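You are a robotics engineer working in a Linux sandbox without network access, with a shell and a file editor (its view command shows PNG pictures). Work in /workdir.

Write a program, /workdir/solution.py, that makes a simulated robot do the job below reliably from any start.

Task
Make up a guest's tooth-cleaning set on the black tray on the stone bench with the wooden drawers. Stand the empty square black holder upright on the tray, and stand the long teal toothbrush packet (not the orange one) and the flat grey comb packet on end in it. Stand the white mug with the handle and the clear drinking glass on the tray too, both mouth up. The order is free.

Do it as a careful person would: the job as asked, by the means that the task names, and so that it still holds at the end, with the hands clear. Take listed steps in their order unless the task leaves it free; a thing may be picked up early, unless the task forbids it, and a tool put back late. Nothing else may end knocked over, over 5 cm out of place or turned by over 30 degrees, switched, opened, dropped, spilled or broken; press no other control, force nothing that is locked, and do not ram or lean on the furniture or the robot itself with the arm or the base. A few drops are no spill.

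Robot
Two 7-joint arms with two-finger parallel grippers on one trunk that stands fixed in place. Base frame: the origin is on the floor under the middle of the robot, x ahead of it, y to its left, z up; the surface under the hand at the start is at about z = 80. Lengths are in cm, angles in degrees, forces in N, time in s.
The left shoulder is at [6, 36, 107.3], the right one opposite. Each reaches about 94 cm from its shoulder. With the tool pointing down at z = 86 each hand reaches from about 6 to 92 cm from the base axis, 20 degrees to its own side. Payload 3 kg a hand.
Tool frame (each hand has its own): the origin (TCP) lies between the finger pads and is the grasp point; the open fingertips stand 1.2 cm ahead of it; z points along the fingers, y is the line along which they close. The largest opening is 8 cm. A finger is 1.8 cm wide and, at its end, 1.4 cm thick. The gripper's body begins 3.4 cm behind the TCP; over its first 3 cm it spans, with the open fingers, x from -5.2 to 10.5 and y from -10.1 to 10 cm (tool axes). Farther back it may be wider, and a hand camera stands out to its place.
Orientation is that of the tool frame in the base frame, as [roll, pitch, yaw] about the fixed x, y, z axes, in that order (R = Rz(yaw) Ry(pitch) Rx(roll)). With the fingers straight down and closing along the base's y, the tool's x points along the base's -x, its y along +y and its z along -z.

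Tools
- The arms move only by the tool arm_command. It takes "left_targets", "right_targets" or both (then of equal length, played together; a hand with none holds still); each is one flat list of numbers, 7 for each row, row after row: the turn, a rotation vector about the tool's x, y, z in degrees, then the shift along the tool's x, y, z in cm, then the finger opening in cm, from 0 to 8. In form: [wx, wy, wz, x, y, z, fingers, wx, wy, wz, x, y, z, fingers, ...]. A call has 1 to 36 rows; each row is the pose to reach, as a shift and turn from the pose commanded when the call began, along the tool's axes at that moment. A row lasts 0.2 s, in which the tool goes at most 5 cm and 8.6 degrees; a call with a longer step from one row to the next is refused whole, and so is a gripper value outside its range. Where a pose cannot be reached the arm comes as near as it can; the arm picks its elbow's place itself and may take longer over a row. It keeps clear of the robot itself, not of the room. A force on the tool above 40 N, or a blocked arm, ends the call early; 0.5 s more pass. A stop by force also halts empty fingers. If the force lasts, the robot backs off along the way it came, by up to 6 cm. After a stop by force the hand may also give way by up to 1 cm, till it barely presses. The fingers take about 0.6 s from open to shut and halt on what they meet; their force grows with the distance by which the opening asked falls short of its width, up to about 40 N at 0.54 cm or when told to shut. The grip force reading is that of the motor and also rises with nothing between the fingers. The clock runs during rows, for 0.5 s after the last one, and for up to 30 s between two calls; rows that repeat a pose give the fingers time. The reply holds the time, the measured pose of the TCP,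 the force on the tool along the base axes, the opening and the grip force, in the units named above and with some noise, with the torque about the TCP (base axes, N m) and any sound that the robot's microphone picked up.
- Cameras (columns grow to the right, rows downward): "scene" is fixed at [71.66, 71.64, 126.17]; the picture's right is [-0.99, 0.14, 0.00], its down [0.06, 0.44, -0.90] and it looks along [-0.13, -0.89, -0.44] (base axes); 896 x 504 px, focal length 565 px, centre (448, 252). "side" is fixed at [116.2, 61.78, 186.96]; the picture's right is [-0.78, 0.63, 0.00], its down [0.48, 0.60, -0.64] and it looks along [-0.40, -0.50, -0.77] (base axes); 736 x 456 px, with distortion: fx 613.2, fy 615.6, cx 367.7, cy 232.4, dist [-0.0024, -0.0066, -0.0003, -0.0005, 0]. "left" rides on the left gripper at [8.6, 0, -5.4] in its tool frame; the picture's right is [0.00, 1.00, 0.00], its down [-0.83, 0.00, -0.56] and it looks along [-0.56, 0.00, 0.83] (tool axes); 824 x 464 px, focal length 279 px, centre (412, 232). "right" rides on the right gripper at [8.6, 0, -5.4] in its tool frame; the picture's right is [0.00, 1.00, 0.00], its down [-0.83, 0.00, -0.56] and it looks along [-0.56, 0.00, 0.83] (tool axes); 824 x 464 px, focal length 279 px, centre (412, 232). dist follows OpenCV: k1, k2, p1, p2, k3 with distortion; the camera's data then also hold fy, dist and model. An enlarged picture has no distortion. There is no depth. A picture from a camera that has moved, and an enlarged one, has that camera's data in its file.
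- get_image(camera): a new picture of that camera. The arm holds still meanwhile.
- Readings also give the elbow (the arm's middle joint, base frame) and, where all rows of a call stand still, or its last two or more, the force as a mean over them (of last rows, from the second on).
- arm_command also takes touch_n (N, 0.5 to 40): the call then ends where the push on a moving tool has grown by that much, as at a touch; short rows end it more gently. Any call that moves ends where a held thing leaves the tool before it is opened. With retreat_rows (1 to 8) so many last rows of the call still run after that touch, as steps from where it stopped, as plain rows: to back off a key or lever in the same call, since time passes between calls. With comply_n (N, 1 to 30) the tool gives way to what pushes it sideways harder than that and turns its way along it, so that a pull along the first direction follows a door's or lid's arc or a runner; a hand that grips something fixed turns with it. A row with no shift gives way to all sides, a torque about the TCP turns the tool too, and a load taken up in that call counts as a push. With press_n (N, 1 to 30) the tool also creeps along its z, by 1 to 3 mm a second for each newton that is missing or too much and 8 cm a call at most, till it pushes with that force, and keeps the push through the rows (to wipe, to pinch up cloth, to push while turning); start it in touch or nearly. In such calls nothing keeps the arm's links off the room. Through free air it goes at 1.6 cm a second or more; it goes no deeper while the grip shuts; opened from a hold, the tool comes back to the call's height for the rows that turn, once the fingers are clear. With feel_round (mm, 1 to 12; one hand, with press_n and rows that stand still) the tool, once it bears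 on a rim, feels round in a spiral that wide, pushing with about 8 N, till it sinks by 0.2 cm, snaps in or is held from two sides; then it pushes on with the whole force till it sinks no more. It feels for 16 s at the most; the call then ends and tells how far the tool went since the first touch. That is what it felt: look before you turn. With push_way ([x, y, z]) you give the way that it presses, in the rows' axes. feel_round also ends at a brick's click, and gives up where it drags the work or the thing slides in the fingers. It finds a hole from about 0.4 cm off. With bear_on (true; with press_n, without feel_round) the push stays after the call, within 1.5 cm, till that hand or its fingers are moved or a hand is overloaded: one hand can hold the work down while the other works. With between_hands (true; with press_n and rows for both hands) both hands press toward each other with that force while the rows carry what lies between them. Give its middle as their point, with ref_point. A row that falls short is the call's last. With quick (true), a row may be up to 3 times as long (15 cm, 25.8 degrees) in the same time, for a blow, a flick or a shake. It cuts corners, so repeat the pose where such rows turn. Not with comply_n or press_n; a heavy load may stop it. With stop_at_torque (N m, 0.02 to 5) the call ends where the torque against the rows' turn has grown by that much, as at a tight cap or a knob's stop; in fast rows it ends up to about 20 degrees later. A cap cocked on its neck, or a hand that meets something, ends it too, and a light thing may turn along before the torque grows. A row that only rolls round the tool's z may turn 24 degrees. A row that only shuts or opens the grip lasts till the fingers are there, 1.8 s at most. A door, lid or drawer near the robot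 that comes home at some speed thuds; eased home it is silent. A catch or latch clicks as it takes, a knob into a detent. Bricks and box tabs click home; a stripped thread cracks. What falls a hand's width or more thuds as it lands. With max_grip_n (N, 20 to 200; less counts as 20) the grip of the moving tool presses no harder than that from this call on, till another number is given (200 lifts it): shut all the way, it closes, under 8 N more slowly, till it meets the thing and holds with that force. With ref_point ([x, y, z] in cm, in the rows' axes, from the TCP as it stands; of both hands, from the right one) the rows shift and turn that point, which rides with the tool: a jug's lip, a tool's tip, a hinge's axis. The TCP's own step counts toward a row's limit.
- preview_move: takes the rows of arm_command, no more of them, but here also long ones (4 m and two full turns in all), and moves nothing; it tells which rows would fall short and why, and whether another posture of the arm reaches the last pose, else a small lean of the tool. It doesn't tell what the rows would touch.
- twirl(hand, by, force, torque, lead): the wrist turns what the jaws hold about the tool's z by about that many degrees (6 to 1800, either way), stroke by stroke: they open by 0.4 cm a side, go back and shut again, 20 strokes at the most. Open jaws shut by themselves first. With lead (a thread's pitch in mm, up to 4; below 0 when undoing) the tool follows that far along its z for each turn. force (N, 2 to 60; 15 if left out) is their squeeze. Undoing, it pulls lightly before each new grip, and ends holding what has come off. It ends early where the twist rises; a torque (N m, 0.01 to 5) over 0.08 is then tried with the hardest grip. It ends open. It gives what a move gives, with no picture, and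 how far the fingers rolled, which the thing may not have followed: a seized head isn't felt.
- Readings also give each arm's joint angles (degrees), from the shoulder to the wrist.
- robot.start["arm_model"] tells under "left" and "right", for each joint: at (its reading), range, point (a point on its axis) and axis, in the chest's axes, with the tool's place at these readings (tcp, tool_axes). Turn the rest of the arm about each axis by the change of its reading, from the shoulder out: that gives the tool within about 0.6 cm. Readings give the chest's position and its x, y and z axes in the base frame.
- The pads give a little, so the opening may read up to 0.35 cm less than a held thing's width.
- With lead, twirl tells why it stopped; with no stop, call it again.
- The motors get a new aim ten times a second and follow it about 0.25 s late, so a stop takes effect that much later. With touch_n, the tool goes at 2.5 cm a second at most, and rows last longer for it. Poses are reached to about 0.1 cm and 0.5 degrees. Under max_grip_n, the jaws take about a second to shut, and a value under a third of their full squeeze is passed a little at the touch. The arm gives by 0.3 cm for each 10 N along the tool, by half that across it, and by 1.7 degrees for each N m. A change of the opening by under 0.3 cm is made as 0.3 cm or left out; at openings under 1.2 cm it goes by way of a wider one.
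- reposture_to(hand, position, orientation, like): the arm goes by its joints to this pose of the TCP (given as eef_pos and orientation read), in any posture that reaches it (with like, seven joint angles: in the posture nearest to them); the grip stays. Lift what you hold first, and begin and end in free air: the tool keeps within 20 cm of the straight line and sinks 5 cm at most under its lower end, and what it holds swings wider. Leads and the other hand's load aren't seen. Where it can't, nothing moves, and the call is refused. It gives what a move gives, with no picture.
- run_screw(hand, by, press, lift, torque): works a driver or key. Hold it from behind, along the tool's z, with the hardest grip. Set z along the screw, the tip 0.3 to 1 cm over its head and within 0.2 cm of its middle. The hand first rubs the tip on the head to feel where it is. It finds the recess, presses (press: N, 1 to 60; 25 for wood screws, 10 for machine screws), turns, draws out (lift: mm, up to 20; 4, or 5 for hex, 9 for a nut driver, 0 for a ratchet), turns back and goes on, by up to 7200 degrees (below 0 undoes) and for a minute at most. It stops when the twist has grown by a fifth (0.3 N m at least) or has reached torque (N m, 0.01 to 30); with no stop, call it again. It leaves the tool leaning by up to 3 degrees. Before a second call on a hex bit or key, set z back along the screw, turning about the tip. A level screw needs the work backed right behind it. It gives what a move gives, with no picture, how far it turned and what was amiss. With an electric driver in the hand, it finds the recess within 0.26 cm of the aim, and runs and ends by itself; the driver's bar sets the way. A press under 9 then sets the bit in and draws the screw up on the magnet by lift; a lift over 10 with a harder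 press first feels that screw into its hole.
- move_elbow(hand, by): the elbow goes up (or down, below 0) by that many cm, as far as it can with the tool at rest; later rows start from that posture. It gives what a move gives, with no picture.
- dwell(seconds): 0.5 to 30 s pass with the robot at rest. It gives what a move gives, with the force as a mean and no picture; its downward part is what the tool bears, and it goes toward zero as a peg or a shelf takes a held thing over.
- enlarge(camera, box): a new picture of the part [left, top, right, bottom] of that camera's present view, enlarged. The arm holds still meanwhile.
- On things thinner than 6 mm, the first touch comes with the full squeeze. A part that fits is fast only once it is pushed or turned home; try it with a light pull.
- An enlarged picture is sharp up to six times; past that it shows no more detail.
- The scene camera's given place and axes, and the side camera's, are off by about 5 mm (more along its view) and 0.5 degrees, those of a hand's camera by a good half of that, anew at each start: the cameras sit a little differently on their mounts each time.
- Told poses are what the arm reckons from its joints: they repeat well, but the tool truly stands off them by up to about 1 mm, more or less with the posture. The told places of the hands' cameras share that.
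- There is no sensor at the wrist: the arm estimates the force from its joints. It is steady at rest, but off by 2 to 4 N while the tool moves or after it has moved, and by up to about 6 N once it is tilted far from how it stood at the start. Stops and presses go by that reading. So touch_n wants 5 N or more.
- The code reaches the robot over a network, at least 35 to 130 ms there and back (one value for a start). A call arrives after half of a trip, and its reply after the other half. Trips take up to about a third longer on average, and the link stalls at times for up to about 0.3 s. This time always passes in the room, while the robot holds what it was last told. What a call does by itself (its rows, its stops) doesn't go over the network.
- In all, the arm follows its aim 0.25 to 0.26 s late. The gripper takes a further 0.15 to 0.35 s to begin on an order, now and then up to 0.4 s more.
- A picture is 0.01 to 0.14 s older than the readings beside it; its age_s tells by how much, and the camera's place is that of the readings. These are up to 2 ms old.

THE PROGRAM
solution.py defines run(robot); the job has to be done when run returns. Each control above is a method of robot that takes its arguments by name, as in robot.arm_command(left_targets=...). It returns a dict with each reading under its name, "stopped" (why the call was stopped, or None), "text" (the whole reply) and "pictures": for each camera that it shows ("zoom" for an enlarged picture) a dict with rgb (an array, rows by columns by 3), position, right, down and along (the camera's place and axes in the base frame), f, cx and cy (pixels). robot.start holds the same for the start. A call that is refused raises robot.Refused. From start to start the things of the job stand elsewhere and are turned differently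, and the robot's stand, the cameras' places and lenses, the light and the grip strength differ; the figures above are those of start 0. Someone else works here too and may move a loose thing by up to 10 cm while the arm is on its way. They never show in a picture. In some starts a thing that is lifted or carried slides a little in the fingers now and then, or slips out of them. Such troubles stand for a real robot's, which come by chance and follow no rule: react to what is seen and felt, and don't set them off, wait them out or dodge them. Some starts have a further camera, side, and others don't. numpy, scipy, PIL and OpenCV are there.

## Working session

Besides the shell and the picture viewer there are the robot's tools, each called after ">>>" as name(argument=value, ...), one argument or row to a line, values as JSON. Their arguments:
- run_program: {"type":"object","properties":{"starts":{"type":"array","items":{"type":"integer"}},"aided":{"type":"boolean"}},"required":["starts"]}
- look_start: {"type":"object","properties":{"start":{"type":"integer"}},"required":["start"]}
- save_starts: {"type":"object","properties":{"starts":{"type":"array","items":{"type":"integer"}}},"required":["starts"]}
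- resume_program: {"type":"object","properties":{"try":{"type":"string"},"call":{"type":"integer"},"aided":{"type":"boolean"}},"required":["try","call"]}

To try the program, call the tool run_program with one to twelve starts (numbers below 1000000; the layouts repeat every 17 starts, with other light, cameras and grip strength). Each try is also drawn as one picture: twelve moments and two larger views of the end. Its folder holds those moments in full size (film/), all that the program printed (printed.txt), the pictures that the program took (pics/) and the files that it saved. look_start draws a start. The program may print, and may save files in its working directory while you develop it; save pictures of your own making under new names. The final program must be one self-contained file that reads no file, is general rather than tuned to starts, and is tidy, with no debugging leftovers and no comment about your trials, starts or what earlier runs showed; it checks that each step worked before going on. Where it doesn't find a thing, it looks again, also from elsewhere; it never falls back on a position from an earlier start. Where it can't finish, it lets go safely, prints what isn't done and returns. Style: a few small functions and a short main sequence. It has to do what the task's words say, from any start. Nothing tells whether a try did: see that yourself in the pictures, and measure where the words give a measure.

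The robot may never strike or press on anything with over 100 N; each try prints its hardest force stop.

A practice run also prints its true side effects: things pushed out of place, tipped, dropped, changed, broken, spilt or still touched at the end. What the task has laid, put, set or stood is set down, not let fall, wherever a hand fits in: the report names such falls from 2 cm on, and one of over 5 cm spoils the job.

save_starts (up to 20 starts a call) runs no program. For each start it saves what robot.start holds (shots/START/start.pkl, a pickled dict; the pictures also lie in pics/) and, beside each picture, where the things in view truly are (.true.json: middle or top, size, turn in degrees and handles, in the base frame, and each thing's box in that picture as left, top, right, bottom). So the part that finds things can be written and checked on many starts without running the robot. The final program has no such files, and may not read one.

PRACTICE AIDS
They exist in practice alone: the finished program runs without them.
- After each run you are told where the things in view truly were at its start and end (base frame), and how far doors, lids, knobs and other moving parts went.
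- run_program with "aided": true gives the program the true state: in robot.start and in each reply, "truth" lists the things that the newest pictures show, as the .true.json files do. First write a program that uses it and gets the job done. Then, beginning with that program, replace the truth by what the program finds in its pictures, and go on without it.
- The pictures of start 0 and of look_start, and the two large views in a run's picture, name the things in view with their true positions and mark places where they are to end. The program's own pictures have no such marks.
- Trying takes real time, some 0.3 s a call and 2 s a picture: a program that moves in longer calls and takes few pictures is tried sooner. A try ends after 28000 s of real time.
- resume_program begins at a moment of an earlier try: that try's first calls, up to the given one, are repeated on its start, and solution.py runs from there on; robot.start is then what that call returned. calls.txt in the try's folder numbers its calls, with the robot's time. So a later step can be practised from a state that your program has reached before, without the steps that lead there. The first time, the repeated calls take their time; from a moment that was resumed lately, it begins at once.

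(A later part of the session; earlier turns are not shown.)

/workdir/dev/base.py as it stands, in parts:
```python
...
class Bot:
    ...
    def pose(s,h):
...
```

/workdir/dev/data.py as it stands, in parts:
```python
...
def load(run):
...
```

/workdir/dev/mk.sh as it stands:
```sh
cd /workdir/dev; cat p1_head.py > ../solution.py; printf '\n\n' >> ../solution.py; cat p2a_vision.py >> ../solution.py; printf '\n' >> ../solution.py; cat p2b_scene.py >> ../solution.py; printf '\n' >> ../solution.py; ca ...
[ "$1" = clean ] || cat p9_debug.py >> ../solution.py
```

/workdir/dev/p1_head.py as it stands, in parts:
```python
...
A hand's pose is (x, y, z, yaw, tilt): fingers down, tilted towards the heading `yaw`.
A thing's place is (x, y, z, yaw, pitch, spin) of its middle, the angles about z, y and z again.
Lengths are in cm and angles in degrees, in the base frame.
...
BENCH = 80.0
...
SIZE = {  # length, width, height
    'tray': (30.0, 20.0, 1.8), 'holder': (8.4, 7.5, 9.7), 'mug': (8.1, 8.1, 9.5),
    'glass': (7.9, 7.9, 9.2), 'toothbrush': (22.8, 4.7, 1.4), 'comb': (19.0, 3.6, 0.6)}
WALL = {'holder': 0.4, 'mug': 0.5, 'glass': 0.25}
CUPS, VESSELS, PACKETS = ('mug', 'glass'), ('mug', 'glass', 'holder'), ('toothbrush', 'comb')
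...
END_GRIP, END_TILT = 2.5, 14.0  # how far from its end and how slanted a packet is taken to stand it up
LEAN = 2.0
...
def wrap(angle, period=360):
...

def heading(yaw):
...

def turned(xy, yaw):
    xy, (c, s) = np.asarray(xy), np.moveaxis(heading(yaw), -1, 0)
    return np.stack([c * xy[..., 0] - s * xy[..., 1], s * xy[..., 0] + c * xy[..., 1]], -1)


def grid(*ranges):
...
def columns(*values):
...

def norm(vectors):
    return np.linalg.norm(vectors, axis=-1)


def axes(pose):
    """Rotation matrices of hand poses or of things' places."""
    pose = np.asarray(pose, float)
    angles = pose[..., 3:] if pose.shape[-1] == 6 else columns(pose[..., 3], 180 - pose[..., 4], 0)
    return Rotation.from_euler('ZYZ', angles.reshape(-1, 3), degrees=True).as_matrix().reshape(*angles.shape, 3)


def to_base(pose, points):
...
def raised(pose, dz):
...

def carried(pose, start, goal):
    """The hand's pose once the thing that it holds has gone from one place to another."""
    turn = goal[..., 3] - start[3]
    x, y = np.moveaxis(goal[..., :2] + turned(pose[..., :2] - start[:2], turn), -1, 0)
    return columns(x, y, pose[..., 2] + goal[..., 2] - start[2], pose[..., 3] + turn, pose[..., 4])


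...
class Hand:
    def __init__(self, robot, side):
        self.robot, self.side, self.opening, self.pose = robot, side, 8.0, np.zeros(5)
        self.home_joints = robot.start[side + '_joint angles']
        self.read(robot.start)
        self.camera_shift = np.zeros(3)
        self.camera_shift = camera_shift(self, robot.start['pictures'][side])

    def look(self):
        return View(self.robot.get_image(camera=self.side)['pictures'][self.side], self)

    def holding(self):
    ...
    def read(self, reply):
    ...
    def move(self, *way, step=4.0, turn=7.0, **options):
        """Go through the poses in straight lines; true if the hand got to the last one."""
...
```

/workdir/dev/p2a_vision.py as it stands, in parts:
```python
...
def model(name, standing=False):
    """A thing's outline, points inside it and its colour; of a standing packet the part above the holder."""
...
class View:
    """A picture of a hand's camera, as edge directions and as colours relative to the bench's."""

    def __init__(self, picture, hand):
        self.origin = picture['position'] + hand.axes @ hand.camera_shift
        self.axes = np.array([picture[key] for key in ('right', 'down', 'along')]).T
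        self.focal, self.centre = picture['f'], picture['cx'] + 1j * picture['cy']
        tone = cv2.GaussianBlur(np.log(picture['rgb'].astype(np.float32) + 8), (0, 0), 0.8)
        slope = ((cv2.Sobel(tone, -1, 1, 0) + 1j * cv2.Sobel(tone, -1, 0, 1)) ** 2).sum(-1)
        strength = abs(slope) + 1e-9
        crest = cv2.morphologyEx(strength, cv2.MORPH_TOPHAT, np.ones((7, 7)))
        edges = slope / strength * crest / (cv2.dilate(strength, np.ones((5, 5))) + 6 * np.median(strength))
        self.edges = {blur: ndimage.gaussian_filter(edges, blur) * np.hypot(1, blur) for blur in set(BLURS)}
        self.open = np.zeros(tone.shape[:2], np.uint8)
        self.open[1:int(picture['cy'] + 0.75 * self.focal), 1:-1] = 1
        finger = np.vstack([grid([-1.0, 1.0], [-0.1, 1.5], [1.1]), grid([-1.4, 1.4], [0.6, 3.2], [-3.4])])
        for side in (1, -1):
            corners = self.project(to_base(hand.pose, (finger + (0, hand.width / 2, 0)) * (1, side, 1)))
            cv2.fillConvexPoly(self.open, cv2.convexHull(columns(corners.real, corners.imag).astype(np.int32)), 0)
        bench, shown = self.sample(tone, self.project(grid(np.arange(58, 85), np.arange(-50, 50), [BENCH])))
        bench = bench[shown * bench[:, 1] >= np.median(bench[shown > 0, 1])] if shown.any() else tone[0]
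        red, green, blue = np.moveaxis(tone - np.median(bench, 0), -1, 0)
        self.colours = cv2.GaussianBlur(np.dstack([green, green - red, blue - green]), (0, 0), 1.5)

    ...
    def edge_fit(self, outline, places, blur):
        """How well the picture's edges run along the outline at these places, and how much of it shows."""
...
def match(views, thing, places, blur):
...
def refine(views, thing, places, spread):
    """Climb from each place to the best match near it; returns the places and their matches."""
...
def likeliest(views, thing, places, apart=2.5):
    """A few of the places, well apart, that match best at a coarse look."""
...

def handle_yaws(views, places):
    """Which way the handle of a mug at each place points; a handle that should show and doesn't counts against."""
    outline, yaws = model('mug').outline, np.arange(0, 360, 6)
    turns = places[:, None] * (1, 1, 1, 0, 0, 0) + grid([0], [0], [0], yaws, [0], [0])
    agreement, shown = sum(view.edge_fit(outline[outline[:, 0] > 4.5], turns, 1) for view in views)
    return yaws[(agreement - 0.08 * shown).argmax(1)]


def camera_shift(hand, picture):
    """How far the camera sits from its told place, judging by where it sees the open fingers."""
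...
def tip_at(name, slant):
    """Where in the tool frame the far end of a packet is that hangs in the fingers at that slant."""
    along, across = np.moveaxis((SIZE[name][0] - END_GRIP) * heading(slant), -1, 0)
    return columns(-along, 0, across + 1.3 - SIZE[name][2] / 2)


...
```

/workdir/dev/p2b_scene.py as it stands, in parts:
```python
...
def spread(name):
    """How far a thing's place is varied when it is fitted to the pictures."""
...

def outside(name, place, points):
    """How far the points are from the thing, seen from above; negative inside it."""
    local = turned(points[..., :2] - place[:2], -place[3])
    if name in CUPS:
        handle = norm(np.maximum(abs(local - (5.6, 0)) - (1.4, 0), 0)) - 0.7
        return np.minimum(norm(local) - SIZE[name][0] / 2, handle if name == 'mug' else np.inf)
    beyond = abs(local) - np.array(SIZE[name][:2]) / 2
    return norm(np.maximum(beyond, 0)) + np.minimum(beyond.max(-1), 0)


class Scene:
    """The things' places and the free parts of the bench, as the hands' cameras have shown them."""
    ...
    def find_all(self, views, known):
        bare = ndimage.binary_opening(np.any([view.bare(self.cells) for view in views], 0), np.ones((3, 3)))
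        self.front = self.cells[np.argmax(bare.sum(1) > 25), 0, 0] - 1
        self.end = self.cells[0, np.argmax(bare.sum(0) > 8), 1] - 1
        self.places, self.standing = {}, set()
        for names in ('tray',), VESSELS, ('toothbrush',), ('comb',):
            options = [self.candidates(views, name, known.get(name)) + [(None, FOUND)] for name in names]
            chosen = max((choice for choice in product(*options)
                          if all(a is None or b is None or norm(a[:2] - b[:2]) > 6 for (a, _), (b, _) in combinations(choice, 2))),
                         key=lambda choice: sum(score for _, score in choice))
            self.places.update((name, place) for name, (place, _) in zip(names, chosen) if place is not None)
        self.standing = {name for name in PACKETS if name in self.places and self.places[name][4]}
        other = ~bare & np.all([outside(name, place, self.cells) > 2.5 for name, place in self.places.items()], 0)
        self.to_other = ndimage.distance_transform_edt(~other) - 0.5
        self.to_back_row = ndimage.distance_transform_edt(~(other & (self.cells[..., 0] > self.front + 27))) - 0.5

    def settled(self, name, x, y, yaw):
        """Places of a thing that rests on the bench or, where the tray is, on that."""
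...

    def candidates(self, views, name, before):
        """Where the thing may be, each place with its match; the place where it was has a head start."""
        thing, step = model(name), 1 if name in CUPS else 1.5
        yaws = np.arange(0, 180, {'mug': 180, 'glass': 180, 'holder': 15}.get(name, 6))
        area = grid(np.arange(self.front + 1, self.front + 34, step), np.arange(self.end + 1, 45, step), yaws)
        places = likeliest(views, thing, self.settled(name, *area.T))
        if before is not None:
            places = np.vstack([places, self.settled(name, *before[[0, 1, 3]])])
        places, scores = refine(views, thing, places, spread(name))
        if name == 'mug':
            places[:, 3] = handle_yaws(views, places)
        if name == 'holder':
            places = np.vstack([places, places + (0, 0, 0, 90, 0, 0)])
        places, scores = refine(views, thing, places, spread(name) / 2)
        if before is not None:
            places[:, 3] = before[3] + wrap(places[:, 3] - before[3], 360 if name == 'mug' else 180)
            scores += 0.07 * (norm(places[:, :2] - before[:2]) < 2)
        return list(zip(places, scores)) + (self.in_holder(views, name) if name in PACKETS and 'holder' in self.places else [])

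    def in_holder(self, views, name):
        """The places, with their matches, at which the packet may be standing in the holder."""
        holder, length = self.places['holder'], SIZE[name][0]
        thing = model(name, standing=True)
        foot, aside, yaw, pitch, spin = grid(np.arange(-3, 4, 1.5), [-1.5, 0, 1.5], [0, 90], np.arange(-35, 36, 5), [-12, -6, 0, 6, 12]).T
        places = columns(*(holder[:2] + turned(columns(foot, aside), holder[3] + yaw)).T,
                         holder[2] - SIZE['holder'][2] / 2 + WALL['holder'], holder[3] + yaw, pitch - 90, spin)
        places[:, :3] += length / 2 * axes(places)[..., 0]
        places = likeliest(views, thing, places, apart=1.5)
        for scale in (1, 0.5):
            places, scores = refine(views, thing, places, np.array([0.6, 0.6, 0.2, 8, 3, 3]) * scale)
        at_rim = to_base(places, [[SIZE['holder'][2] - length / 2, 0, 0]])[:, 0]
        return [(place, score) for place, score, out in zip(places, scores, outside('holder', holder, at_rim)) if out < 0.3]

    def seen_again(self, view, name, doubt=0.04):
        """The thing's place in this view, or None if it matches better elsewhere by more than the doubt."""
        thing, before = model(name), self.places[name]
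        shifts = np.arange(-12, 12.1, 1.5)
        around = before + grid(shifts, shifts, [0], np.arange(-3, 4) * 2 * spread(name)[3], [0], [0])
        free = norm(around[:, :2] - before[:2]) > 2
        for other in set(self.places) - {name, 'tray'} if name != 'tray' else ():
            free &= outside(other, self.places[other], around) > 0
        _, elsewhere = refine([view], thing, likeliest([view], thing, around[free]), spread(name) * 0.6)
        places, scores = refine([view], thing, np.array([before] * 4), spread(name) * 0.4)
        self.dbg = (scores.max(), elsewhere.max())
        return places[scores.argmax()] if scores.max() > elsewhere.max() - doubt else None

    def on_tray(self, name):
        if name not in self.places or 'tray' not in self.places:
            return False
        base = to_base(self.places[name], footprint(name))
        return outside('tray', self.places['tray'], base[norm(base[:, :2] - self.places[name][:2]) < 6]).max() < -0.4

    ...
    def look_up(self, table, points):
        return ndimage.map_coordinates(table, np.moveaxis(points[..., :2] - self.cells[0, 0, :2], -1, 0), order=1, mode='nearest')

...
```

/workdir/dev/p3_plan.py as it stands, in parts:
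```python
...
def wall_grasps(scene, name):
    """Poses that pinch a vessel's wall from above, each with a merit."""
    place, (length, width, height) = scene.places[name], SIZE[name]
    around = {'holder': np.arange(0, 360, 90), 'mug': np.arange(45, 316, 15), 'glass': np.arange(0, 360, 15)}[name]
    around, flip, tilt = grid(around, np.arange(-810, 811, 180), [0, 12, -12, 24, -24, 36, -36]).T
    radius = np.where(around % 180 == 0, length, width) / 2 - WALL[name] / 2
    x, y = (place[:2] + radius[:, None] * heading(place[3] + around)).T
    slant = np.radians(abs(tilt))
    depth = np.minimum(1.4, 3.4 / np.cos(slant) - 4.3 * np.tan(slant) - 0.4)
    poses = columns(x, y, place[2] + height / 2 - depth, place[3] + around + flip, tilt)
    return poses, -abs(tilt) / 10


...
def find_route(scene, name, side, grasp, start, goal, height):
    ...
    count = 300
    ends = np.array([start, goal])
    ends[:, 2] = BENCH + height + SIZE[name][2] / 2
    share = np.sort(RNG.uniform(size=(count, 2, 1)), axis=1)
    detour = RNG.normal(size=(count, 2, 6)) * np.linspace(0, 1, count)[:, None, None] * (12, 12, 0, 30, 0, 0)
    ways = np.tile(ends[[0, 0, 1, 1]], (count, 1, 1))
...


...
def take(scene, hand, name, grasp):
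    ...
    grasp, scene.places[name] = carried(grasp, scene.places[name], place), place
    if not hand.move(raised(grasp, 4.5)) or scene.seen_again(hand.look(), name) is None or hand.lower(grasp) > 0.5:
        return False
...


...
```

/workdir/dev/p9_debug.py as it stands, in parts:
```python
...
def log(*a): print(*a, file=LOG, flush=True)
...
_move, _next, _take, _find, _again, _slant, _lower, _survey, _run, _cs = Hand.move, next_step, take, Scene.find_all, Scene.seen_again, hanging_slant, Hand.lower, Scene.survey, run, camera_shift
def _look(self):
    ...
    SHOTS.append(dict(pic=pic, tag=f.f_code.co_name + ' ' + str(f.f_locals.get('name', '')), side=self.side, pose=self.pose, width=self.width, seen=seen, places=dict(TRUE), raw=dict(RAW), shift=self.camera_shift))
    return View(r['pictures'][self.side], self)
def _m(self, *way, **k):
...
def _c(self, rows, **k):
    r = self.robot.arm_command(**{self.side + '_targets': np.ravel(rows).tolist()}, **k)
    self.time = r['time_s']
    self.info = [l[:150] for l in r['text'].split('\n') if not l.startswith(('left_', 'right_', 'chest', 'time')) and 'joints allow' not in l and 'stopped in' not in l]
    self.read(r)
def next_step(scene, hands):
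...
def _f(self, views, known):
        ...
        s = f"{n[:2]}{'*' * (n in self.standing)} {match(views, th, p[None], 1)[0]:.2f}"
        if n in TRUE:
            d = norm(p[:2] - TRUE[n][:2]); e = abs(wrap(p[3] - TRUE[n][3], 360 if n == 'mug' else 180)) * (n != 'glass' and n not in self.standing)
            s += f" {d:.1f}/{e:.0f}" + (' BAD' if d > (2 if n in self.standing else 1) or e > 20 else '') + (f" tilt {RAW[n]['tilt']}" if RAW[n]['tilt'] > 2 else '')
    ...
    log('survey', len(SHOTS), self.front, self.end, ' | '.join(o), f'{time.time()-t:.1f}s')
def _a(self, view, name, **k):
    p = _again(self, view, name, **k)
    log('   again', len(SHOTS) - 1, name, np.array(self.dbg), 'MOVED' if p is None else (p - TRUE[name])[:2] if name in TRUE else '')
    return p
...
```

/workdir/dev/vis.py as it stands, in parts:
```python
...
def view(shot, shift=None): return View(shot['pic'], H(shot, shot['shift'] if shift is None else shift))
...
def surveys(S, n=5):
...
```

View /tmp/v.png

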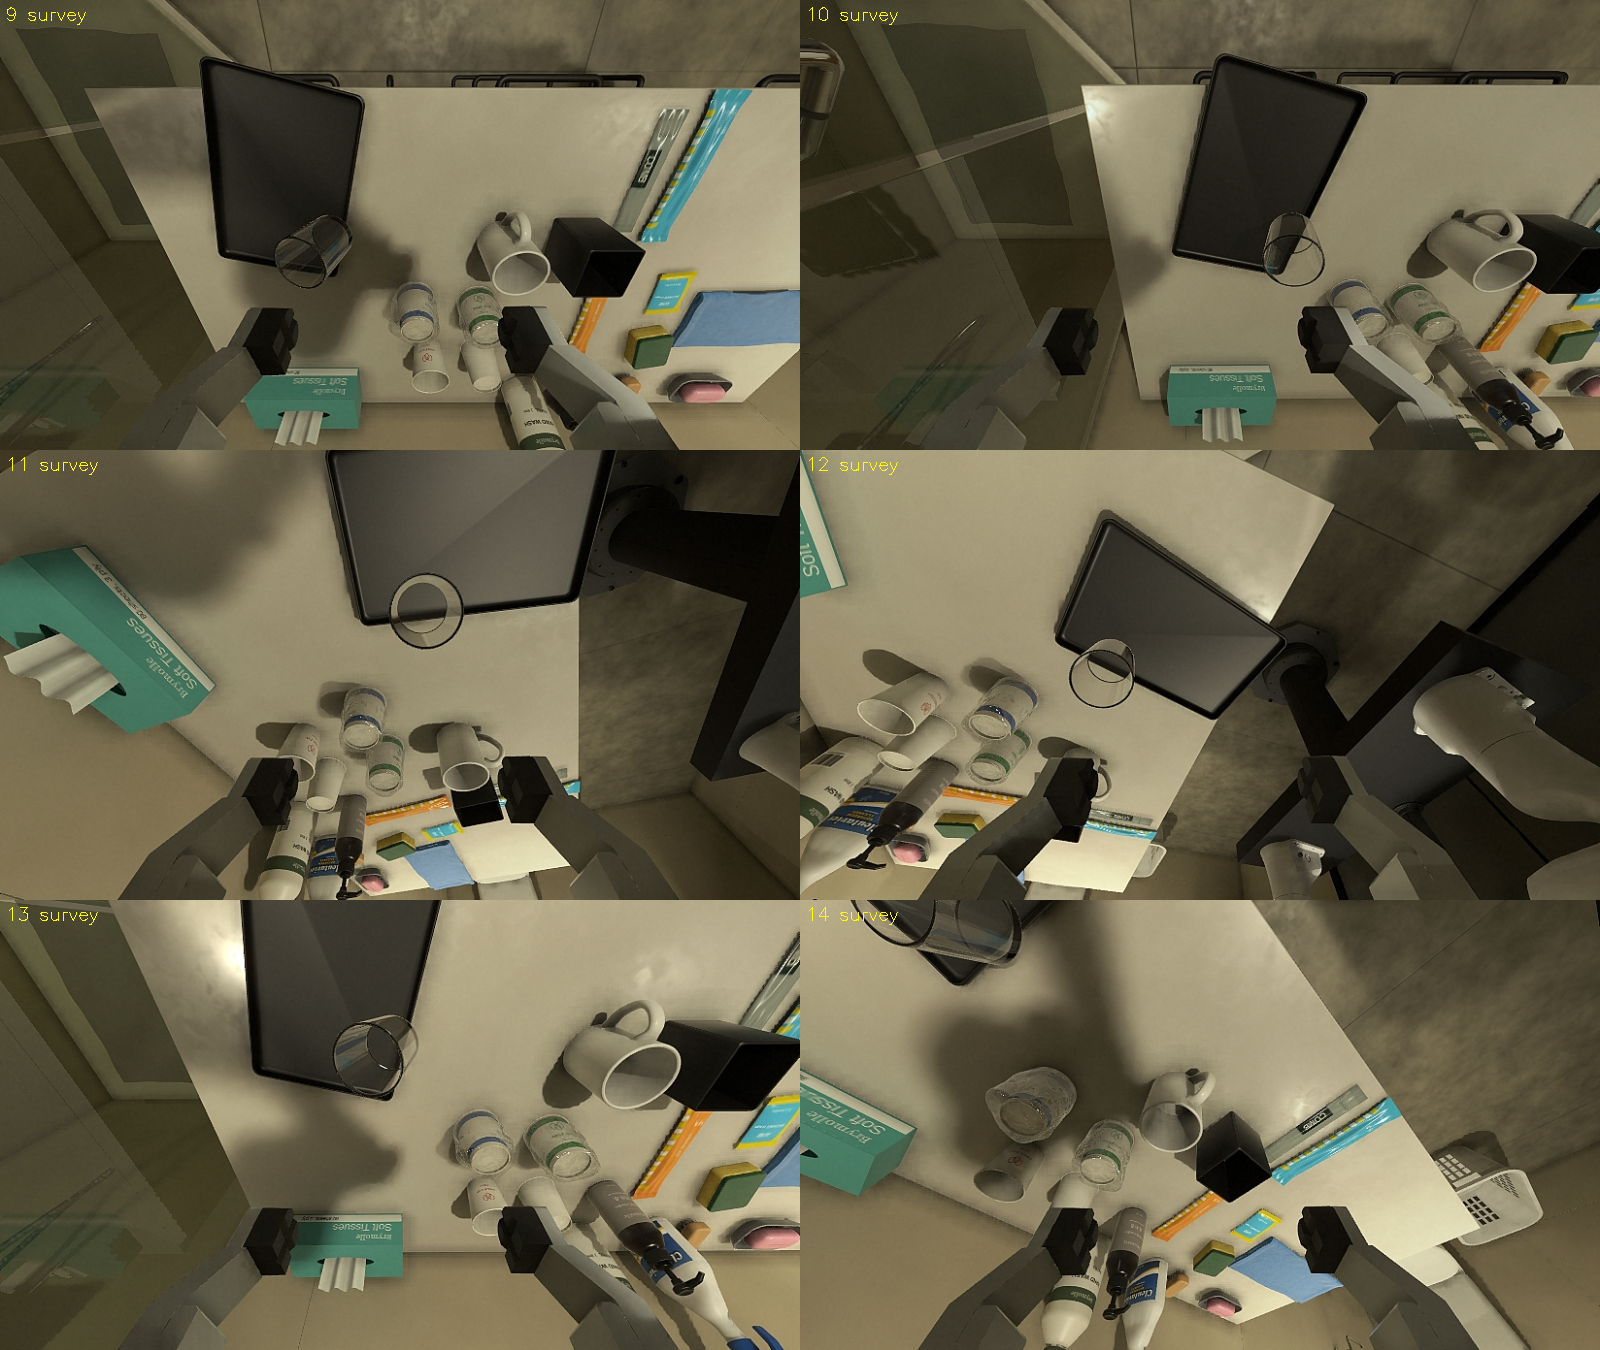

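```bash
cd /workdir; for f in $(grep -l "left the tool" runs/*/log.txt); do echo $f; grep -E "^STEP|left the tool|take " $f | grep -B6 "left the tool" | cut -c1-150 | tail -5; done; ls runs | wc -l; cat dev/harness.py | head -70; cat dev/p2_truth.py | head -60; cat dev/data.py dev/brief.sh
```

```text
runs/014_start46/log.txt
STEP carry right glass grasp [ 71.  -15.6  87.8   0.    0. ] goal [ 75.1 -31.7  85.    0.    0. ] z 88.9 0.7s
   take True 0.44 34.0
STEP carry right mug grasp [ 74.2  -2.2  88.1 -30.9   0. ] goal [ 65.3 -36.8  85.2 180.    0. ] z 89.0 1.2s
   take True 0.55 76.5
   move failed right [ 62.98 -38.73  92.39 -32.    -0.  ] [ 74.1  -2.2  92.4 -30.6  -0.1] stopped in row 3 (right hand): the held thing left the tool;
runs/014_start53/log.txt
STEP carry right mug grasp [ 76.  -12.6  88.1   0.3   0. ] goal [ 73.4 -25.8  85.2 180.    0. ] z 89.0 2.0s
   take True 0.43 33.1
   move failed right [ 75.94 -12.63  92.41   0.3    0.2 ] [ 75.9 -12.7  92.4   0.3   0.1] stopped in row 5 (right hand): the held thing left the tool;
runs/015_start55/log.txt
STEP carry right glass grasp [57.8  4.5 87.8  0.   0. ] goal [ 68.1 -35.8  85.    0.    0. ] z 88.9 2.1s
   take True 0.5 81.7
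STEP carry right holder grasp [76.2  9.1 88.3  0.5 24. ] goal [ 58.9 -30.3  85.2 200.    0. ] z 89.1 1.4s
   take True 0.28 131.1
   move failed right [70.68 -5.52 92.64  6.98 24.3 ] [ 60.1 -33.7  92.7  20.   24.1] stopped in row 9 (right hand): the held thing left the tool; the 
runs/015_start63/log.txt
STEP carry right glass grasp [ 70.8 -15.8  87.8   0.    0. ] goal [ 75.4 -32.2  85.    0.    0. ] z 88.9 0.7s
   take True 0.34 36.9
   move failed right [ 74.88 -33.38  92.26  -0.     0.5 ] [ 75.5 -35.9  92.3   0.    0.3] stopped in row 11 (right hand): the held thing left the tool
57
"""Offline planner test: ideal execution on true layouts and random ones."""
import sys, json, time, glob, pickle
exec(''.join(open(f'/workdir/dev/{p}.py').read() + '\n' for p in ('p1_head', 'p2a_vision', 'p2b_scene', 'p3_plan')))
NAMES = {'amenity holder': 'holder', 'amenity tray': 'tray', 'toothbrush packet': 'toothbrush', 'comb packet': 'comb', 'tooth mug': 'mug', 'tumbler': 'glass'}
class H:
    def __init__(s, side): s.side = side
def layout(k):
    sc = Scene({})
    for f in glob.glob(f'/workdir/shots/{k}/pics/*.true.json'):
        d = json.load(open(f))
        for t in d if isinstance(d, list) else d.get('things', []):
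            n = NAMES.get(t['name'])
            if n and 'centre' in t and not (n == 'toothbrush' and t['centre'][0] > 92):
                c, yaw = np.array(t['centre']), t['yaw']
                if n == 'mug': c[:2] -= 1.9 * heading(yaw)
                sc.places[n] = np.r_[c, yaw + 90 * (n in ('tray', 'toothbrush', 'comb')), 0, 0]
    sc.front = 58 if sc.places['toothbrush'][0] > 71 else 53
    sc.end = 5 * round((sc.places['toothbrush'][1] - 24) / 5) + 24 - 85
    x, y = sc.cells[..., 0], sc.cells[..., 1]
    back = (x >= sc.front + 31) & ((y > sc.end + 38) | (x >= sc.front + 42))
    sc.to_back_row = ndimage.distance_transform_edt(~back) - 0.5
    sc.to_other = ndimage.distance_transform_edt(~(back | (x <= sc.front) | (y <= sc.end))) - 0.5
    return sc
def shuffle(sc, rng, amount):
    for name in rng.permutation(list(sc.places))[:amount]:
        old = sc.places[name]
        for _ in range(200):
            p = old.copy(); p[:2] += rng.uniform(3, 10) * heading(rng.uniform(0, 360)); p[3] += rng.uniform(-180, 180) * (amount > 1)
            pts = to_base(p, footprint(name))
            room = np.min([d for d, top in sc.distances(pts, name)] + [sc.look_up(sc.to_back_row, pts)])
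            edge = pts[:, 0].min() - sc.front if name != 'tray' else p[0] - sc.front - 10
            if room > 1.2 and edge > 0 and p[1] > sc.end + 9: sc.places[name] = p; break
def play(sc):
    hands = {s: H(s) for s in SHOULDER}; seq = []
    for _ in range(14):
        if not sc.left_to_do(): return True, seq
        move = next_step(sc, hands)
        if not move: return False, seq + ['NO ' + ','.join(sc.left_to_do())]
        step, hand, name, plan = move; sc.attempts[name] += 1
        if step is carry: sc.places[name] = plan[2]; seq.append(f'{name[:2]}{hand.side[0].upper()}' + ('^' if plan[1][0, 2] - SIZE[name][2] / 2 > 86 else ''))
        else:
            yaw = insertion_yaw(sc)
            sc.places[name] = np.r_[sc.places['holder'][:2] + 3 * heading(yaw) * (1 if sc.standing else -1), 92, 0, -90, 0]; sc.standing.add(name); seq.append(f'{name[:2]}!{plan[1][-1][3]:.0f}>{yaw:.0f}')
    return False, seq
if __name__ == '__main__':
    amount, count = int(sys.argv[1]), int(sys.argv[2])
    bad = 0; t = time.time()
    for i in range(count):
        sc = layout(i % 17); shuffle(sc, np.random.default_rng(i), amount)
        ok, seq = play(sc)
        bad += not ok
        if not ok or amount == 0: print(i, ok, ' '.join(seq), {n[:2]: p[[0, 1, 3]].round().astype(int).tolist() for n, p in sc.places.items()} if not ok else '', flush=True)
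    print('bad', bad, 'of', count, f'{(time.time() - t) / count:.1f}s each')
import pickle, json
NAMES = {'amenity holder': 'holder', 'amenity tray': 'tray', 'toothbrush packet': 'toothbrush', 'comb packet': 'comb', 'tooth mug': 'mug', 'tumbler': 'glass'}
STATIONS = [(58, 10, 113, 0, -5), (60, -16, 113, 0, -5), (60, -42, 113, 0, -5)]
LOG = open('log.txt', 'w')
def log(*a): print(*a, file=LOG, flush=True)
class Scene:
    def __init__(self, hands):
        self.hands, self.places, self.standing, self.raw, self.shots = hands, {}, set(), {}, []
        self.robot = hands['left'].robot
        self.note(self.robot.start)
        self.front = 58 if self.places['toothbrush'][0] > 71 else 53
        self.yoff = self.places['toothbrush'][1]
    def note(self, reply):
        seen = set()
        for t in reply.get('truth', []):
            n = NAMES.get(t['name'])
            if n and 'centre' in t:
                if n == 'toothbrush' and t['centre'][0] > 92: continue
                c, yaw = np.array(t['centre']), t['yaw']
                if n == 'mug': c[:2] -= 1.9 * heading(yaw)
                if n in ('tray', 'toothbrush', 'comb'): yaw += 90
                if n in self.places: yaw = self.places[n][3] + wrap(yaw - self.places[n][3], 360 if n in CUPS else 180)
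                if n in self.places and norm(self.places[n][:2] - c[:2]) > 1.5: log('  changed', n, self.places[n][:4].round(1), c.round(1), yaw, t['tilt'])
                self.places[n] = np.r_[c, yaw, 0, 0]; self.raw[n] = t; seen.add(n)
        return seen
    def shot(self, hand, tag):
        r = self.robot.get_image(camera=hand.side)
        seen = self.note(r)
        for cam in ('scene', 'side'):
            if len(seen) < 6 and cam in self.robot.start['pictures']: seen |= self.note(self.robot.get_image(camera=cam))
        pic = dict(r['pictures'][hand.side]); pic['rgb'] = cv2.imencode('.png', pic['rgb'])[1]
        self.shots.append(dict(pic=pic, tag=tag, side=hand.side, pose=hand.pose, width=hand.width, seen=seen, places=dict(self.places), raw=dict(self.raw)))
        return seen
    def survey(self):
        self.hands['left'].park()
        for n in PACKETS: self.__dict__.pop('g' + n, 0)
        hand = self.hands['right']; hand.opening = 8
        for s in STATIONS:
            if not hand.travel(s): log('  survey short', hand.pose.round(1))
            self.shot(hand, 'survey')
        self.standing = {n for n in PACKETS if 30 < self.raw[n]['tilt'] < 150 and norm(self.places[n][:2] - self.places['holder'][:2]) < 5.5}
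        log('survey', {n: (t['centre'], t['yaw'], t['tilt']) for n, t in self.raw.items()})
        pickle.dump(self.shots, open('shots.pkl', 'wb'))
    def confirm(self, hand, name):
        before = self.places[name]
        seen = self.shot(hand, 'confirm ' + name)
        return norm(before[:2] - self.places[name][:2]) < 1.2
    def glance(self, hand, name):
        seen = self.shot(hand, 'glance ' + name)
        t = self.raw[name]
        log('   glance', name, name in seen, t['centre'], t['tilt'], 'rel', ((np.array(t['centre']) - hand.pose[:3]) @ hand.axes).round(2), hand.width)
    def held(self, hand, name, tip):
        seen = self.shot(hand, 'held ' + name)
        t = self.raw[name]
        rel = (np.array(t['centre']) - hand.pose[:3]) @ hand.axes
        slant = END_TILT
        if name in seen:
            slant = abs(t['tilt'] - 90)
            half = SIZE[name][0] / 2
            g = tip - (2 * half - END_GRIP) * np.array([-np.cos(np.radians(END_TILT)), 0, np.sin(np.radians(END_TILT))]) if not hasattr(self, 'g' + name) else getattr(self, 'g' + name)
import pickle, glob, cv2, numpy as np
def load(run):
    S = pickle.load(open(f'/workdir/runs/{run}/shots.pkl', 'rb'))
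    for s in S:
        s['pic'] = dict(s['pic']); s['pic']['rgb'] = cv2.imdecode(s['pic']['rgb'], 1)
    return S
def proj(pic, P):
    q = (np.asarray(P, float) - pic['position']) @ np.array([pic['right'], pic['down'], pic['along']]).T
    return q[..., :2] / q[..., 2:] * pic['f'] + (pic['cx'], pic['cy'])
#!/bin/sh
for d in /workdir/runs/$1*; do echo "== $(basename $d) steps $(grep -c STEP $d/log.txt) $(tail -1 $d/log.txt | cut -c1-60) $(grep survey $d/log.txt | tail -1 | grep -o 'tilt [0-9]*' | tr '\n' ' ')"; grep -E 'take False|NO PLAN|move failed|MOVED|MISSING|BAD|slant|lower ([1-9]|0\.[7-9])' $d/log.txt | grep -v -E 'slant [0-9]+ 1[2-5]\.' | head -${3:-8} | cut -c1-${2:-190}; done
```

```bash
cd /workdir/dev; mkdir -p old15; cp p1_head.py p2a_vision.py p2b_scene.py p3_plan.py p9_debug.py old15/; rm -f p1_head_old.py p2a_vision_old.py p3_plan_old.py
python3 - <<'E'
import re
def sub(f, a, b):
    s = open(f).read(); assert s.count(a) == 1, (f, a, s.count(a)); open(f, 'w').write(s.replace(a, b))
sub('p1_head.py', "A thing's place is (x, y, z, yaw, pitch, spin) of its middle, the angles about z, y and z again.",
    "A thing's place is (x, y, z, yaw, ahead, left): its middle, its heading and how it leans from there.")
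sub('p1_head.py', """    angles = pose[..., 3:] if pose.shape[-1] == 6 else columns(pose[..., 3], 180 - pose[..., 4], 0)
    return Rotation.from_euler('ZYZ', angles.reshape(-1, 3), degrees=True).as_matrix().reshape(*angles.shape, 3)
""", """    angles = pose[..., [3, 5, 4]] * (1, -1, 1) if pose.shape[-1] == 6 else columns(pose[..., 3], 0, 180 - pose[..., 4])
    return Rotation.from_euler('ZXY', angles.reshape(-1, 3), degrees=True).as_matrix().reshape(*angles.shape, 3)
""")
sub('p1_head.py', '''def carried(pose, start, goal):
    """The hand's pose once the thing that it holds has gone from one place to another."""
    turn = goal[..., 3] - start[3]
    x, y = np.moveaxis(goal[..., :2] + turned(pose[..., :2] - start[:2], turn), -1, 0)
    return columns(x, y, pose[..., 2] + goal[..., 2] - start[2], pose[..., 3] + turn, pose[..., 4])
''', '''def spun(place, by):
    """The place turned about the thing's own upright."""
    return columns(*parts(place[..., :3]), place[..., 3] + by, *parts(turned(place[..., 4:], -by)))


def lean(place, yaw):
    """How far the thing leans towards that heading."""
    return turned(place[..., 4:], place[..., 3] - yaw)[..., 0]


def carried(pose, start, goal):
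    """The hand's pose once the thing that it holds has gone from one place to another."""
    held_at = ((pose[..., :3] - start[:3]) @ axes(start))[..., None, :]
    yaw = pose[..., 3] + goal[..., 3] - start[3]
    return columns(*parts(to_base(goal, held_at)[..., 0, :]), yaw, pose[..., 4] + lean(start, pose[..., 3]) - lean(goal, yaw))
''')
sub('p1_head.py', '''def turned(xy, yaw):
    xy, (c, s) = np.asarray(xy), np.moveaxis(heading(yaw), -1, 0)
    return np.stack([c * xy[..., 0] - s * xy[..., 1], s * xy[..., 0] + c * xy[..., 1]], -1)
''', '''def turned(xy, yaw):
    (x, y), (c, s) = parts(xy), parts(heading(yaw))
    return columns(c * x - s * y, s * x + c * y)
''')
sub('p1_head.py', '''def norm(vectors):''', '''def parts(vectors):
    return np.moveaxis(vectors, -1, 0)


def norm(vectors):''')
sub('p1_head.py', '''        self.robot, self.side, self.opening, self.pose = robot, side, 8.0, np.zeros(5)
        self.home_joints = robot.start[side + '_joint angles']
        self.read(robot.start)
        self.camera_shift = np.zeros(3)
        self.camera_shift = camera_shift(self, robot.start['pictures'][side])

    def look(self):
        return View(self.robot.get_image(camera=self.side)['pictures'][self.side], self)
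''', '''        self.robot, self.side, self.opening, self.pose = robot, side, 8.0, np.zeros(5)
        self.home_joints = robot.start[side + '_joint angles']
        self.read(robot.start)
        self.camera_shift = camera_shift(self, robot.start['pictures'][side])

    def look(self):
        return View(self.robot.get_image(camera=self.side)['pictures'][self.side], self, self.camera_shift)
''')
sub('p2a_vision.py', '''    def __init__(self, picture, hand):
        self.origin = picture['position'] + hand.axes @ hand.camera_shift
''', '''    def __init__(self, picture, hand, shift=(0, 0, 0)):
        self.origin = picture['position'] + hand.axes @ shift
''')
sub('p2a_vision.py', "red, green, blue = np.moveaxis(tone - np.median(bench, 0), -1, 0)", "red, green, blue = parts(tone - np.median(bench, 0))")
sub('p2a_vision.py', "along, across = np.moveaxis((SIZE[name][0] - END_GRIP) * heading(slant), -1, 0)", "along, across = parts((SIZE[name][0] - END_GRIP) * heading(slant))")
sub('p2a_vision.py', '''def handle_yaws(views, places):
    """Which way the handle of a mug at each place points; a handle that should show and doesn't counts against."""
    outline, yaws = model('mug').outline, np.arange(0, 360, 6)
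    turns = places[:, None] * (1, 1, 1, 0, 0, 0) + grid([0], [0], [0], yaws, [0], [0])
    agreement, shown = sum(view.edge_fit(outline[outline[:, 0] > 4.5], turns, 1) for view in views)
    return yaws[(agreement - 0.08 * shown).argmax(1)]
''', '''def with_handle(views, places):
    """Turn a mug's places to where its handle shows; a handle that should show and doesn't counts against."""
    outline, turns = model('mug').outline, spun(places[:, None], np.arange(0, 360, 6))
    agreement, shown = sum(view.edge_fit(outline[outline[:, 0] > 4.5], turns, 1) for view in views)
    return turns[range(len(places)), (agreement - 0.08 * shown).argmax(1)]


def fitted(views, name, places, spread):
    """The best matches of a thing near some of these places, as pairs of place and match."""
    thing = model(name)
    places, _ = refine(views, thing, places, spread)
    if name == 'mug':
        places = with_handle(views, places)
    if name == 'holder':
        places = np.vstack([places, spun(places, 90)])
    return list(zip(*refine(views, thing, places, spread / 2)))
''')
s = open('p2b_scene.py').read()
a, b = s.index("    def candidates("), s.index("    def seen_again(")
s = s[:a] + '''    def candidates(self, views, name, before):
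        """Where the thing may be, each place with its match; the place where it was has a head start."""
        found = self.at_rest(views, name, before)
        if name in VESSELS and 'tray' in self.places:
            found += self.on_rim(views, name)
        if before is not None:
            found = [(place, score + 0.07 * (norm(place[:2] - before[:2]) < 2)) for place, score in found]
        if name in PACKETS and 'holder' in self.places:
            found += self.in_holder(views, name)
        return found

    def at_rest(self, views, name, before):
        """The places, with their matches, at which the thing may rest flat on the bench or the tray."""
        step = 1 if name in CUPS else 1.5
        area = grid(np.arange(self.front + 1, self.front + 34, step), np.arange(self.end + 1, 45, step), yaws_of(name))
        places = likeliest(views, model(name), self.settled(name, *area.T))
        if before is not None:
            places = np.vstack([places, self.settled(name, *before[[0, 1, 3]])])
        return fitted(views, name, places, spread(name))

    def on_rim(self, views, name):
        """The places, with their matches, at which the vessel may lean on the tray's rim."""
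        tray = self.places['tray']
        x, y, yaw, slope = grid(np.arange(-20, 21), np.arange(-15, 16), yaws_of(name), [-24, -14, 20]).T
        xy = columns(x, y)
        outward = np.sign(xy) * (abs(xy) > np.array(SIZE['tray'][:2]) / 2 - 5)
        places = columns(*(tray[:2] + turned(xy, tray[3])).T, BENCH + 1.2 + SIZE[name][2] / 2, yaw,
                         *turned(slope[:, None] * outward, tray[3] - yaw).T)
        places = likeliest(views, model(name), places[outward.any(1)])
        found = fitted(views, name, places, spread(name) + (0, 0, 0.3, 0, 4, 4))
        return [(place, score - 0.02) for place, score in found if 7 < norm(place[4:]) < 40]

    def in_holder(self, views, name):
        """The places, with their matches, at which the packet may be standing in the holder."""
        holder, length, thing = self.places['holder'], SIZE[name][0], model(name, standing=True)
        foot, aside, yaw, ahead, left = grid(np.arange(-3, 4, 1.5), [-1.5, 0, 1.5], [0, 90],
                                             np.arange(-35, 36, 5), np.arange(-12, 13, 6)).T
        places = columns(*(holder[:2] + turned(columns(foot, aside), holder[3] + yaw)).T,
                         holder[2] - SIZE['holder'][2] / 2 + WALL['holder'], holder[3] + yaw, ahead - 90, left)
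        places[:, :3] += length / 2 * axes(places)[..., 0]
        places = likeliest(views, thing, places, apart=1.5)
        for scale in (1, 0.5):
            places, scores = refine(views, thing, places, np.array([0.6, 0.6, 0.2, 8, 3, 3]) * scale)
        inside = outside('holder', holder, to_base(places, [[SIZE['holder'][2] - length / 2, 0, 0]])[:, 0]) < 0.3
        return list(zip(places[inside], scores[inside]))

''' + s[b:]
s = s.replace('''def outside(name''', '''def yaws_of(name):
    return [0] if name in CUPS else np.arange(0, 180, 15 if name == 'holder' else 6)


def outside(name''', 1)
s = s.replace("        self.dbg = (scores.max(), elsewhere.max())\n", "")
s = s.replace("np.moveaxis(points[..., :2] - self.cells[0, 0, :2], -1, 0)", "parts(points[..., :2] - self.cells[0, 0, :2])")
s = s.replace('''        if name not in self.places or 'tray' not in self.places:
            return False''', '''        if name not in self.places or 'tray' not in self.places or self.places[name][4:].any():
            return False''')
s = s.replace('''        self.standing = {name for name in PACKETS if name in self.places and self.places[name][4]}
''', '''        if 'tray' in self.places:
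            last_yaw = known.get('tray', self.places['tray'])[3]
            self.places['tray'][3] = last_yaw + wrap(self.places['tray'][3] - last_yaw, 180)
        self.standing = {name for name in PACKETS if name in self.places and self.places[name][4] < -45}
''')
open('p2b_scene.py', 'w').write(s)

sub('p3_plan.py', '''    x, y = (place[:2] + radius[:, None] * heading(place[3] + around)).T
    slant = np.radians(abs(tilt))
    depth = np.minimum(1.4, 3.4 / np.cos(slant) - 4.3 * np.tan(slant) - 0.4)
    poses = columns(x, y, place[2] + height / 2 - depth, place[3] + around + flip, tilt)
    return poses, -abs(tilt) / 10
''', '''    slant, yaw = np.radians(abs(tilt)), place[3] + around + flip
    depth = np.minimum(1.4, 3.4 / np.cos(slant) - 4.3 * np.tan(slant) - 0.4)
    points = to_base(place, columns(*(radius * heading(around).T), height / 2 - depth))
    return columns(*points.T, yaw, tilt - lean(place, yaw)), -abs(tilt) / 10 - abs(lean(place, yaw + 90)) / 2
''')
sub('p3_plan.py', '''    ends[:, 2] = BENCH + height + SIZE[name][2] / 2
''', '''    ends[:, 2], ends[:, 4:] = BENCH + height + SIZE[name][2] / 2, 0
''')
sub('p3_plan.py', '''    if not hand.move(raised(grasp, 4.5)) or scene''', '''    if not hand.move(grasp + np.r_[4.5 * axes(place)[:, 2], 0, 0]) or scene''')
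E
sed -i 's/def view(shot, shift=None): .*/def view(shot, shift=None): return View(shot["pic"], H(shot), shot["shift"] if shift is None else shift)/' vis.py
grep -n "refine\|likeliest" p2b_scene.py | head -20; cat overlay.py
```

```text
82:        places = likeliest(views, model(name), self.settled(name, *area.T))
95:        places = likeliest(views, model(name), places[outward.any(1)])
107:        places = likeliest(views, thing, places, apart=1.5)
109:            places, scores = refine(views, thing, places, np.array([0.6, 0.6, 0.2, 8, 3, 3]) * scale)
121:        _, elsewhere = refine([view], thing, likeliest([view], thing, around[free]), spread(name) * 0.6)
122:        places, scores = refine([view], thing, np.array([before] * 4), spread(name) * 0.4)
exec(open('/workdir/dev/vis.py').read())
def draw(im,v,thing,place):
    o=thing.outline; turn=axes(place).T@v.axes
    rays,along=o[:,:3]@turn+(place[:3]-v.origin)@v.axes,o[:,3:6]@turn
    facing=((o[:,6:9]@turn)*rays).sum(-1)<=0; aside=np.cross(along,rays); rays+=aside*(o[:,9]/norm(aside))[:,None]
    px=v.pixels(rays); d=v.pixels(rays+.001*along)-px+1e-9; f,sh=v.sample(v.edges[1],px); ag=-(f*d.conj()/d).real
    for p,a,ok in zip(px,ag,facing&(sh>0)):
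        if ok: cv2.circle(im,(int(p.real+.5),int(p.imag+.5)),2,(0,255,0) if a>.2 else (0,0,255),-1)
if __name__=='__main__':
    ims=[]
    for a in sys.argv[1:]:
        run,i,name=a.split(':'); S=load(runs(run)[0]); s=S[int(i)]; v=view(s,cal(S)); im=s['pic']['rgb'][...,::-1].copy()
        im=(255*(im/np.percentile(im,99)).clip(0,1)**.7).astype(np.uint8)
        for n in name.split(','):
            P,sc=refine([v],model(n),s['places'][n][None],np.array([.3,.3,0,1,0,0])); draw(im,v,model(n),P[0])
        cv2.putText(im,f'{a} {sc[0]:.2f} col {colour_match([v],model(n),P)[0]:.2f}',(5,20),0,.6,(0,255,255),1); ims.append(cv2.resize(im,(780,440),interpolation=cv2.INTER_AREA))
    while len(ims)%2: ims.append(ims[0]*0)
    cv2.imwrite('/tmp/v.png',np.vstack([np.hstack(ims[i:i+2]) for i in range(0,len(ims),2)]))
```

```bash
cd /workdir/dev; python3 - <<'E'
def sub(f, a, b):
    s = open(f).read(); assert s.count(a) == 1, (f, a, s.count(a)); open(f, 'w').write(s.replace(a, b))
sub('p9_debug.py', "return View(r['pictures'][self.side], self)", "return View(r['pictures'][self.side], self, self.camera_shift)")
sub('p9_debug.py', "    p = _again(self, view, name, **k)\n", "    del SCORES[:]; p = _again(self, view, name, **k); self.dbg = SCORES[::-1]\n")
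sub('p9_debug.py', "def _a(self", "SCORES = []; _refine = refine\ndef refine(*a):\n    r = _refine(*a); SCORES.append(r[1].max()); return r\ndef _a(self")
sub('p9_debug.py', "    self.time = r['time_s']\n", "    self.time = r['time_s']\n    if r['stopped'] and 'as much as was asked' not in str(r['stopped']) and 'left the tool' not in str(r['stopped']): log('   STOP', self.side, r['time_s'], r[self.side + '_eef_pos'], r[self.side + '_force'], np.array(rows).reshape(-1, 7)[-1], k, str(r['stopped'])[:200])\n")
sub('p9_debug.py', """        if n in TRUE:
            d = norm""", """        if n in VESSELS and p[4:].any(): s += f" LEAN {norm(p[4:]):.0f}"
        if n in TRUE:
            d = norm""")
E
cat > p8_drop.py <<'E'

# practice only: let go of one thing on purpose, to see where it ends and how it is picked up again
DROP = {}
_c0, _take0, _run0 = Hand.command, take, run
def take(scene, hand, name, grasp):
    ok = _take0(scene, hand, name, grasp)
    DROP.update(scene=scene, name=name if ok else None, grasp=hand.pose, start=scene.places[name])
    return ok
def _cd(self, rows, **k):
    rows = np.array(rows, float).reshape(-1, 7)
    if DROP.get('name') == DROP.get('victim') and DROP.get('name') and self.holding() and rows[-1, 6] == 0 and not k:
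        name, pos = DROP['name'], self.pose[:3] + rows[:, 3:6] @ self.axes.T
        if name in VESSELS:
            rel = (DROP['start'][:3] - DROP['grasp'][:3]) @ axes(DROP['grasp'])
            centre = pos + (self.axes @ Rotation.from_rotvec(rows[:, :3], degrees=True).as_matrix()) @ rel
            d = outside('tray', DROP['scene'].places['tray'], centre)
            hit = np.nonzero(d < DROP['d'])[0]
        else:
            DROP['rows'] -= len(rows)
            hit = [len(rows) + DROP['rows']] if DROP['rows'] < 0 else []
        if len(hit):
            i = hit[0]; rows = rows[:i + 1]
            if name in VESSELS and i:
                share = np.clip((d[i - 1] - DROP['d']) / (d[i - 1] - d[i]), 0.05, 1); rows[-1] = rows[-2] + share * (rows[-1] - rows[-2])
            rows[-2:, 6] = 1.6 if name in VESSELS else SIZE[name][1] + 1
            _c0(self, rows); _c0(self, [[0, 0, 0, 0, 0, 0, rows[-1, 6]]] * 4); _c0(self, [0, 0, 0, 0, 0, 0, 0])
            log('   DROPPED', name, DROP['d'], self.pose, self.width)
            self.stopped = 'dropped on purpose'; DROP['victim'] = None
            return
    _c0(self, rows, **k)
Hand.command = _cd
def run(robot):
    r = np.random.default_rng(int(robot.start['pictures']['left']['rgb'].sum()))
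    DROP.update(victim=str(r.choice(VICTIMS)), d=r.uniform(-4, 4), rows=int(r.integers(6, 36)))
    log('victim', DROP)
    _run0(robot)
E
cat > mk.sh <<'E'
cd /workdir/dev; cat p1_head.py > ../solution.py; printf '\n\n' >> ../solution.py; cat p2a_vision.py >> ../solution.py; printf '\n\n' >> ../solution.py; cat p2b_scene.py >> ../solution.py; printf '\n\n' >> ../solution.py; cat p3_plan.py >> ../solution.py
[ "$1" = clean ] || cat p9_debug.py >> ../solution.py
[ "$1" = drop ] && { echo "VICTIMS = $2" >> ../solution.py; cat p8_drop.py >> ../solution.py; }
true
E
export OMP_NUM_THREADS=1; (python3 harness.py 0 17 > /tmp/h.txt 2>&1 &); python3 - <<'E'
exec(open('/workdir/dev/vis.py').read())
S=load('015_start63'); sc=Scene({})
for g in surveys(S):
    V=[view(S[i]) for i in g]; t=time.time(); sc.find_all(V,sc.places)
    print(g, round(time.time()-t,1), [(n,sc.places.get(n), round(match(V,model(n),sc.places[n][None],1)[0],2) if n in sc.places else None) for n in ('glass',)], S[g[-1]]['raw']['glass']['centre'], S[g[-1]]['raw']['glass']['tilt'], [n for n in VESSELS if n in sc.places and sc.places[n][4:].any()])
E
cat /tmp/h.txt
```

```text
[0, 1, 2, 3, 4] 6.6 [('glass', array([ 70.83, -12.  ,  84.6 ,   0.  ,   0.  ,   0.  ]), np.float64(0.4))] [70.9, -11.8, 84.6] 0 []
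[7, 8, 9, 10, 11] 7.0 [('glass', array([ 73.98, -28.28,  86.05,   0.  ,  -5.15, -14.79]), np.float64(0.35))] [74.0, -28.1, 85.8] 17 ['glass']
[19, 20, 21, 22, 23] 6.6 [('glass', array([ 74.53, -29.14,  86.02,   0.  ,  -4.67, -12.88]), np.float64(0.35))] [74.5, -29.0, 85.7] 14 ['glass']
[31, 32, 33, 34, 35] 6.4 [('glass', array([ 74.47, -29.16,  85.98,   0.  ,  -2.15, -12.4 ]), np.float64(0.35))] [74.5, -29.0, 85.7] 14 ['glass']
[45, 46, 47, 48, 49, 50] 7.4 [('glass', array([ 74.5 , -29.15,  85.98,   0.  ,  -3.84, -11.45]), np.float64(0.34))] [74.5, -29.0, 85.7] 14 ['glass']
[55, 56, 57, 58, 59, 60] 7.3 [('glass', array([ 74.6 , -29.13,  85.81,   0.  ,  -4.69, -13.02]), np.float64(0.32))] [74.5, -29.0, 85.7] 14 ['glass']
0 True muR glR hoR toL to!140>140 co!155>140 
1 True muR glR hoR toL to!125>120 co!125>120 
2 True muR glR hoR to!110>100 co!110>100 
3 True muR glR hoR toL to!110>120 co!125>120 
4 True muR glR hoR toL to!110>110 co!110>110 
5 True muR glR hoR to!110>120 co!110>120 
6 True muR glR hoR to!140>130 co!140>130 
7 True muR glR hoR toL to!140>160 co!155>160 
8 True muR glR hoR to!140>160 co!125>160 
9 True muR glR hoR toL to!125>120 co!140>120 
10 True muR glR hoR to!110>100 co!110>100 
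11 True muR glR hoR to!95>80 co!95>80 
12 True glR muR hoR to!110>90 co!110>90 
13 True muR glR hoR to!110>130 co!110>130 
14 True glR muR hoR toL to!110>110 co!125>110 
15 True muR glR hoR toL to!110>120 co!125>120 
16 True muR glR hoR to!125>130 co!125>130 
bad 0 of 17 1.8s each
```

```bash
cd /workdir/dev; sh mk.sh drop "['mug','glass','holder']"; python3 -c "import ast;ast.parse(open('/workdir/solution.py').read())"
```

```text
(no output)
```

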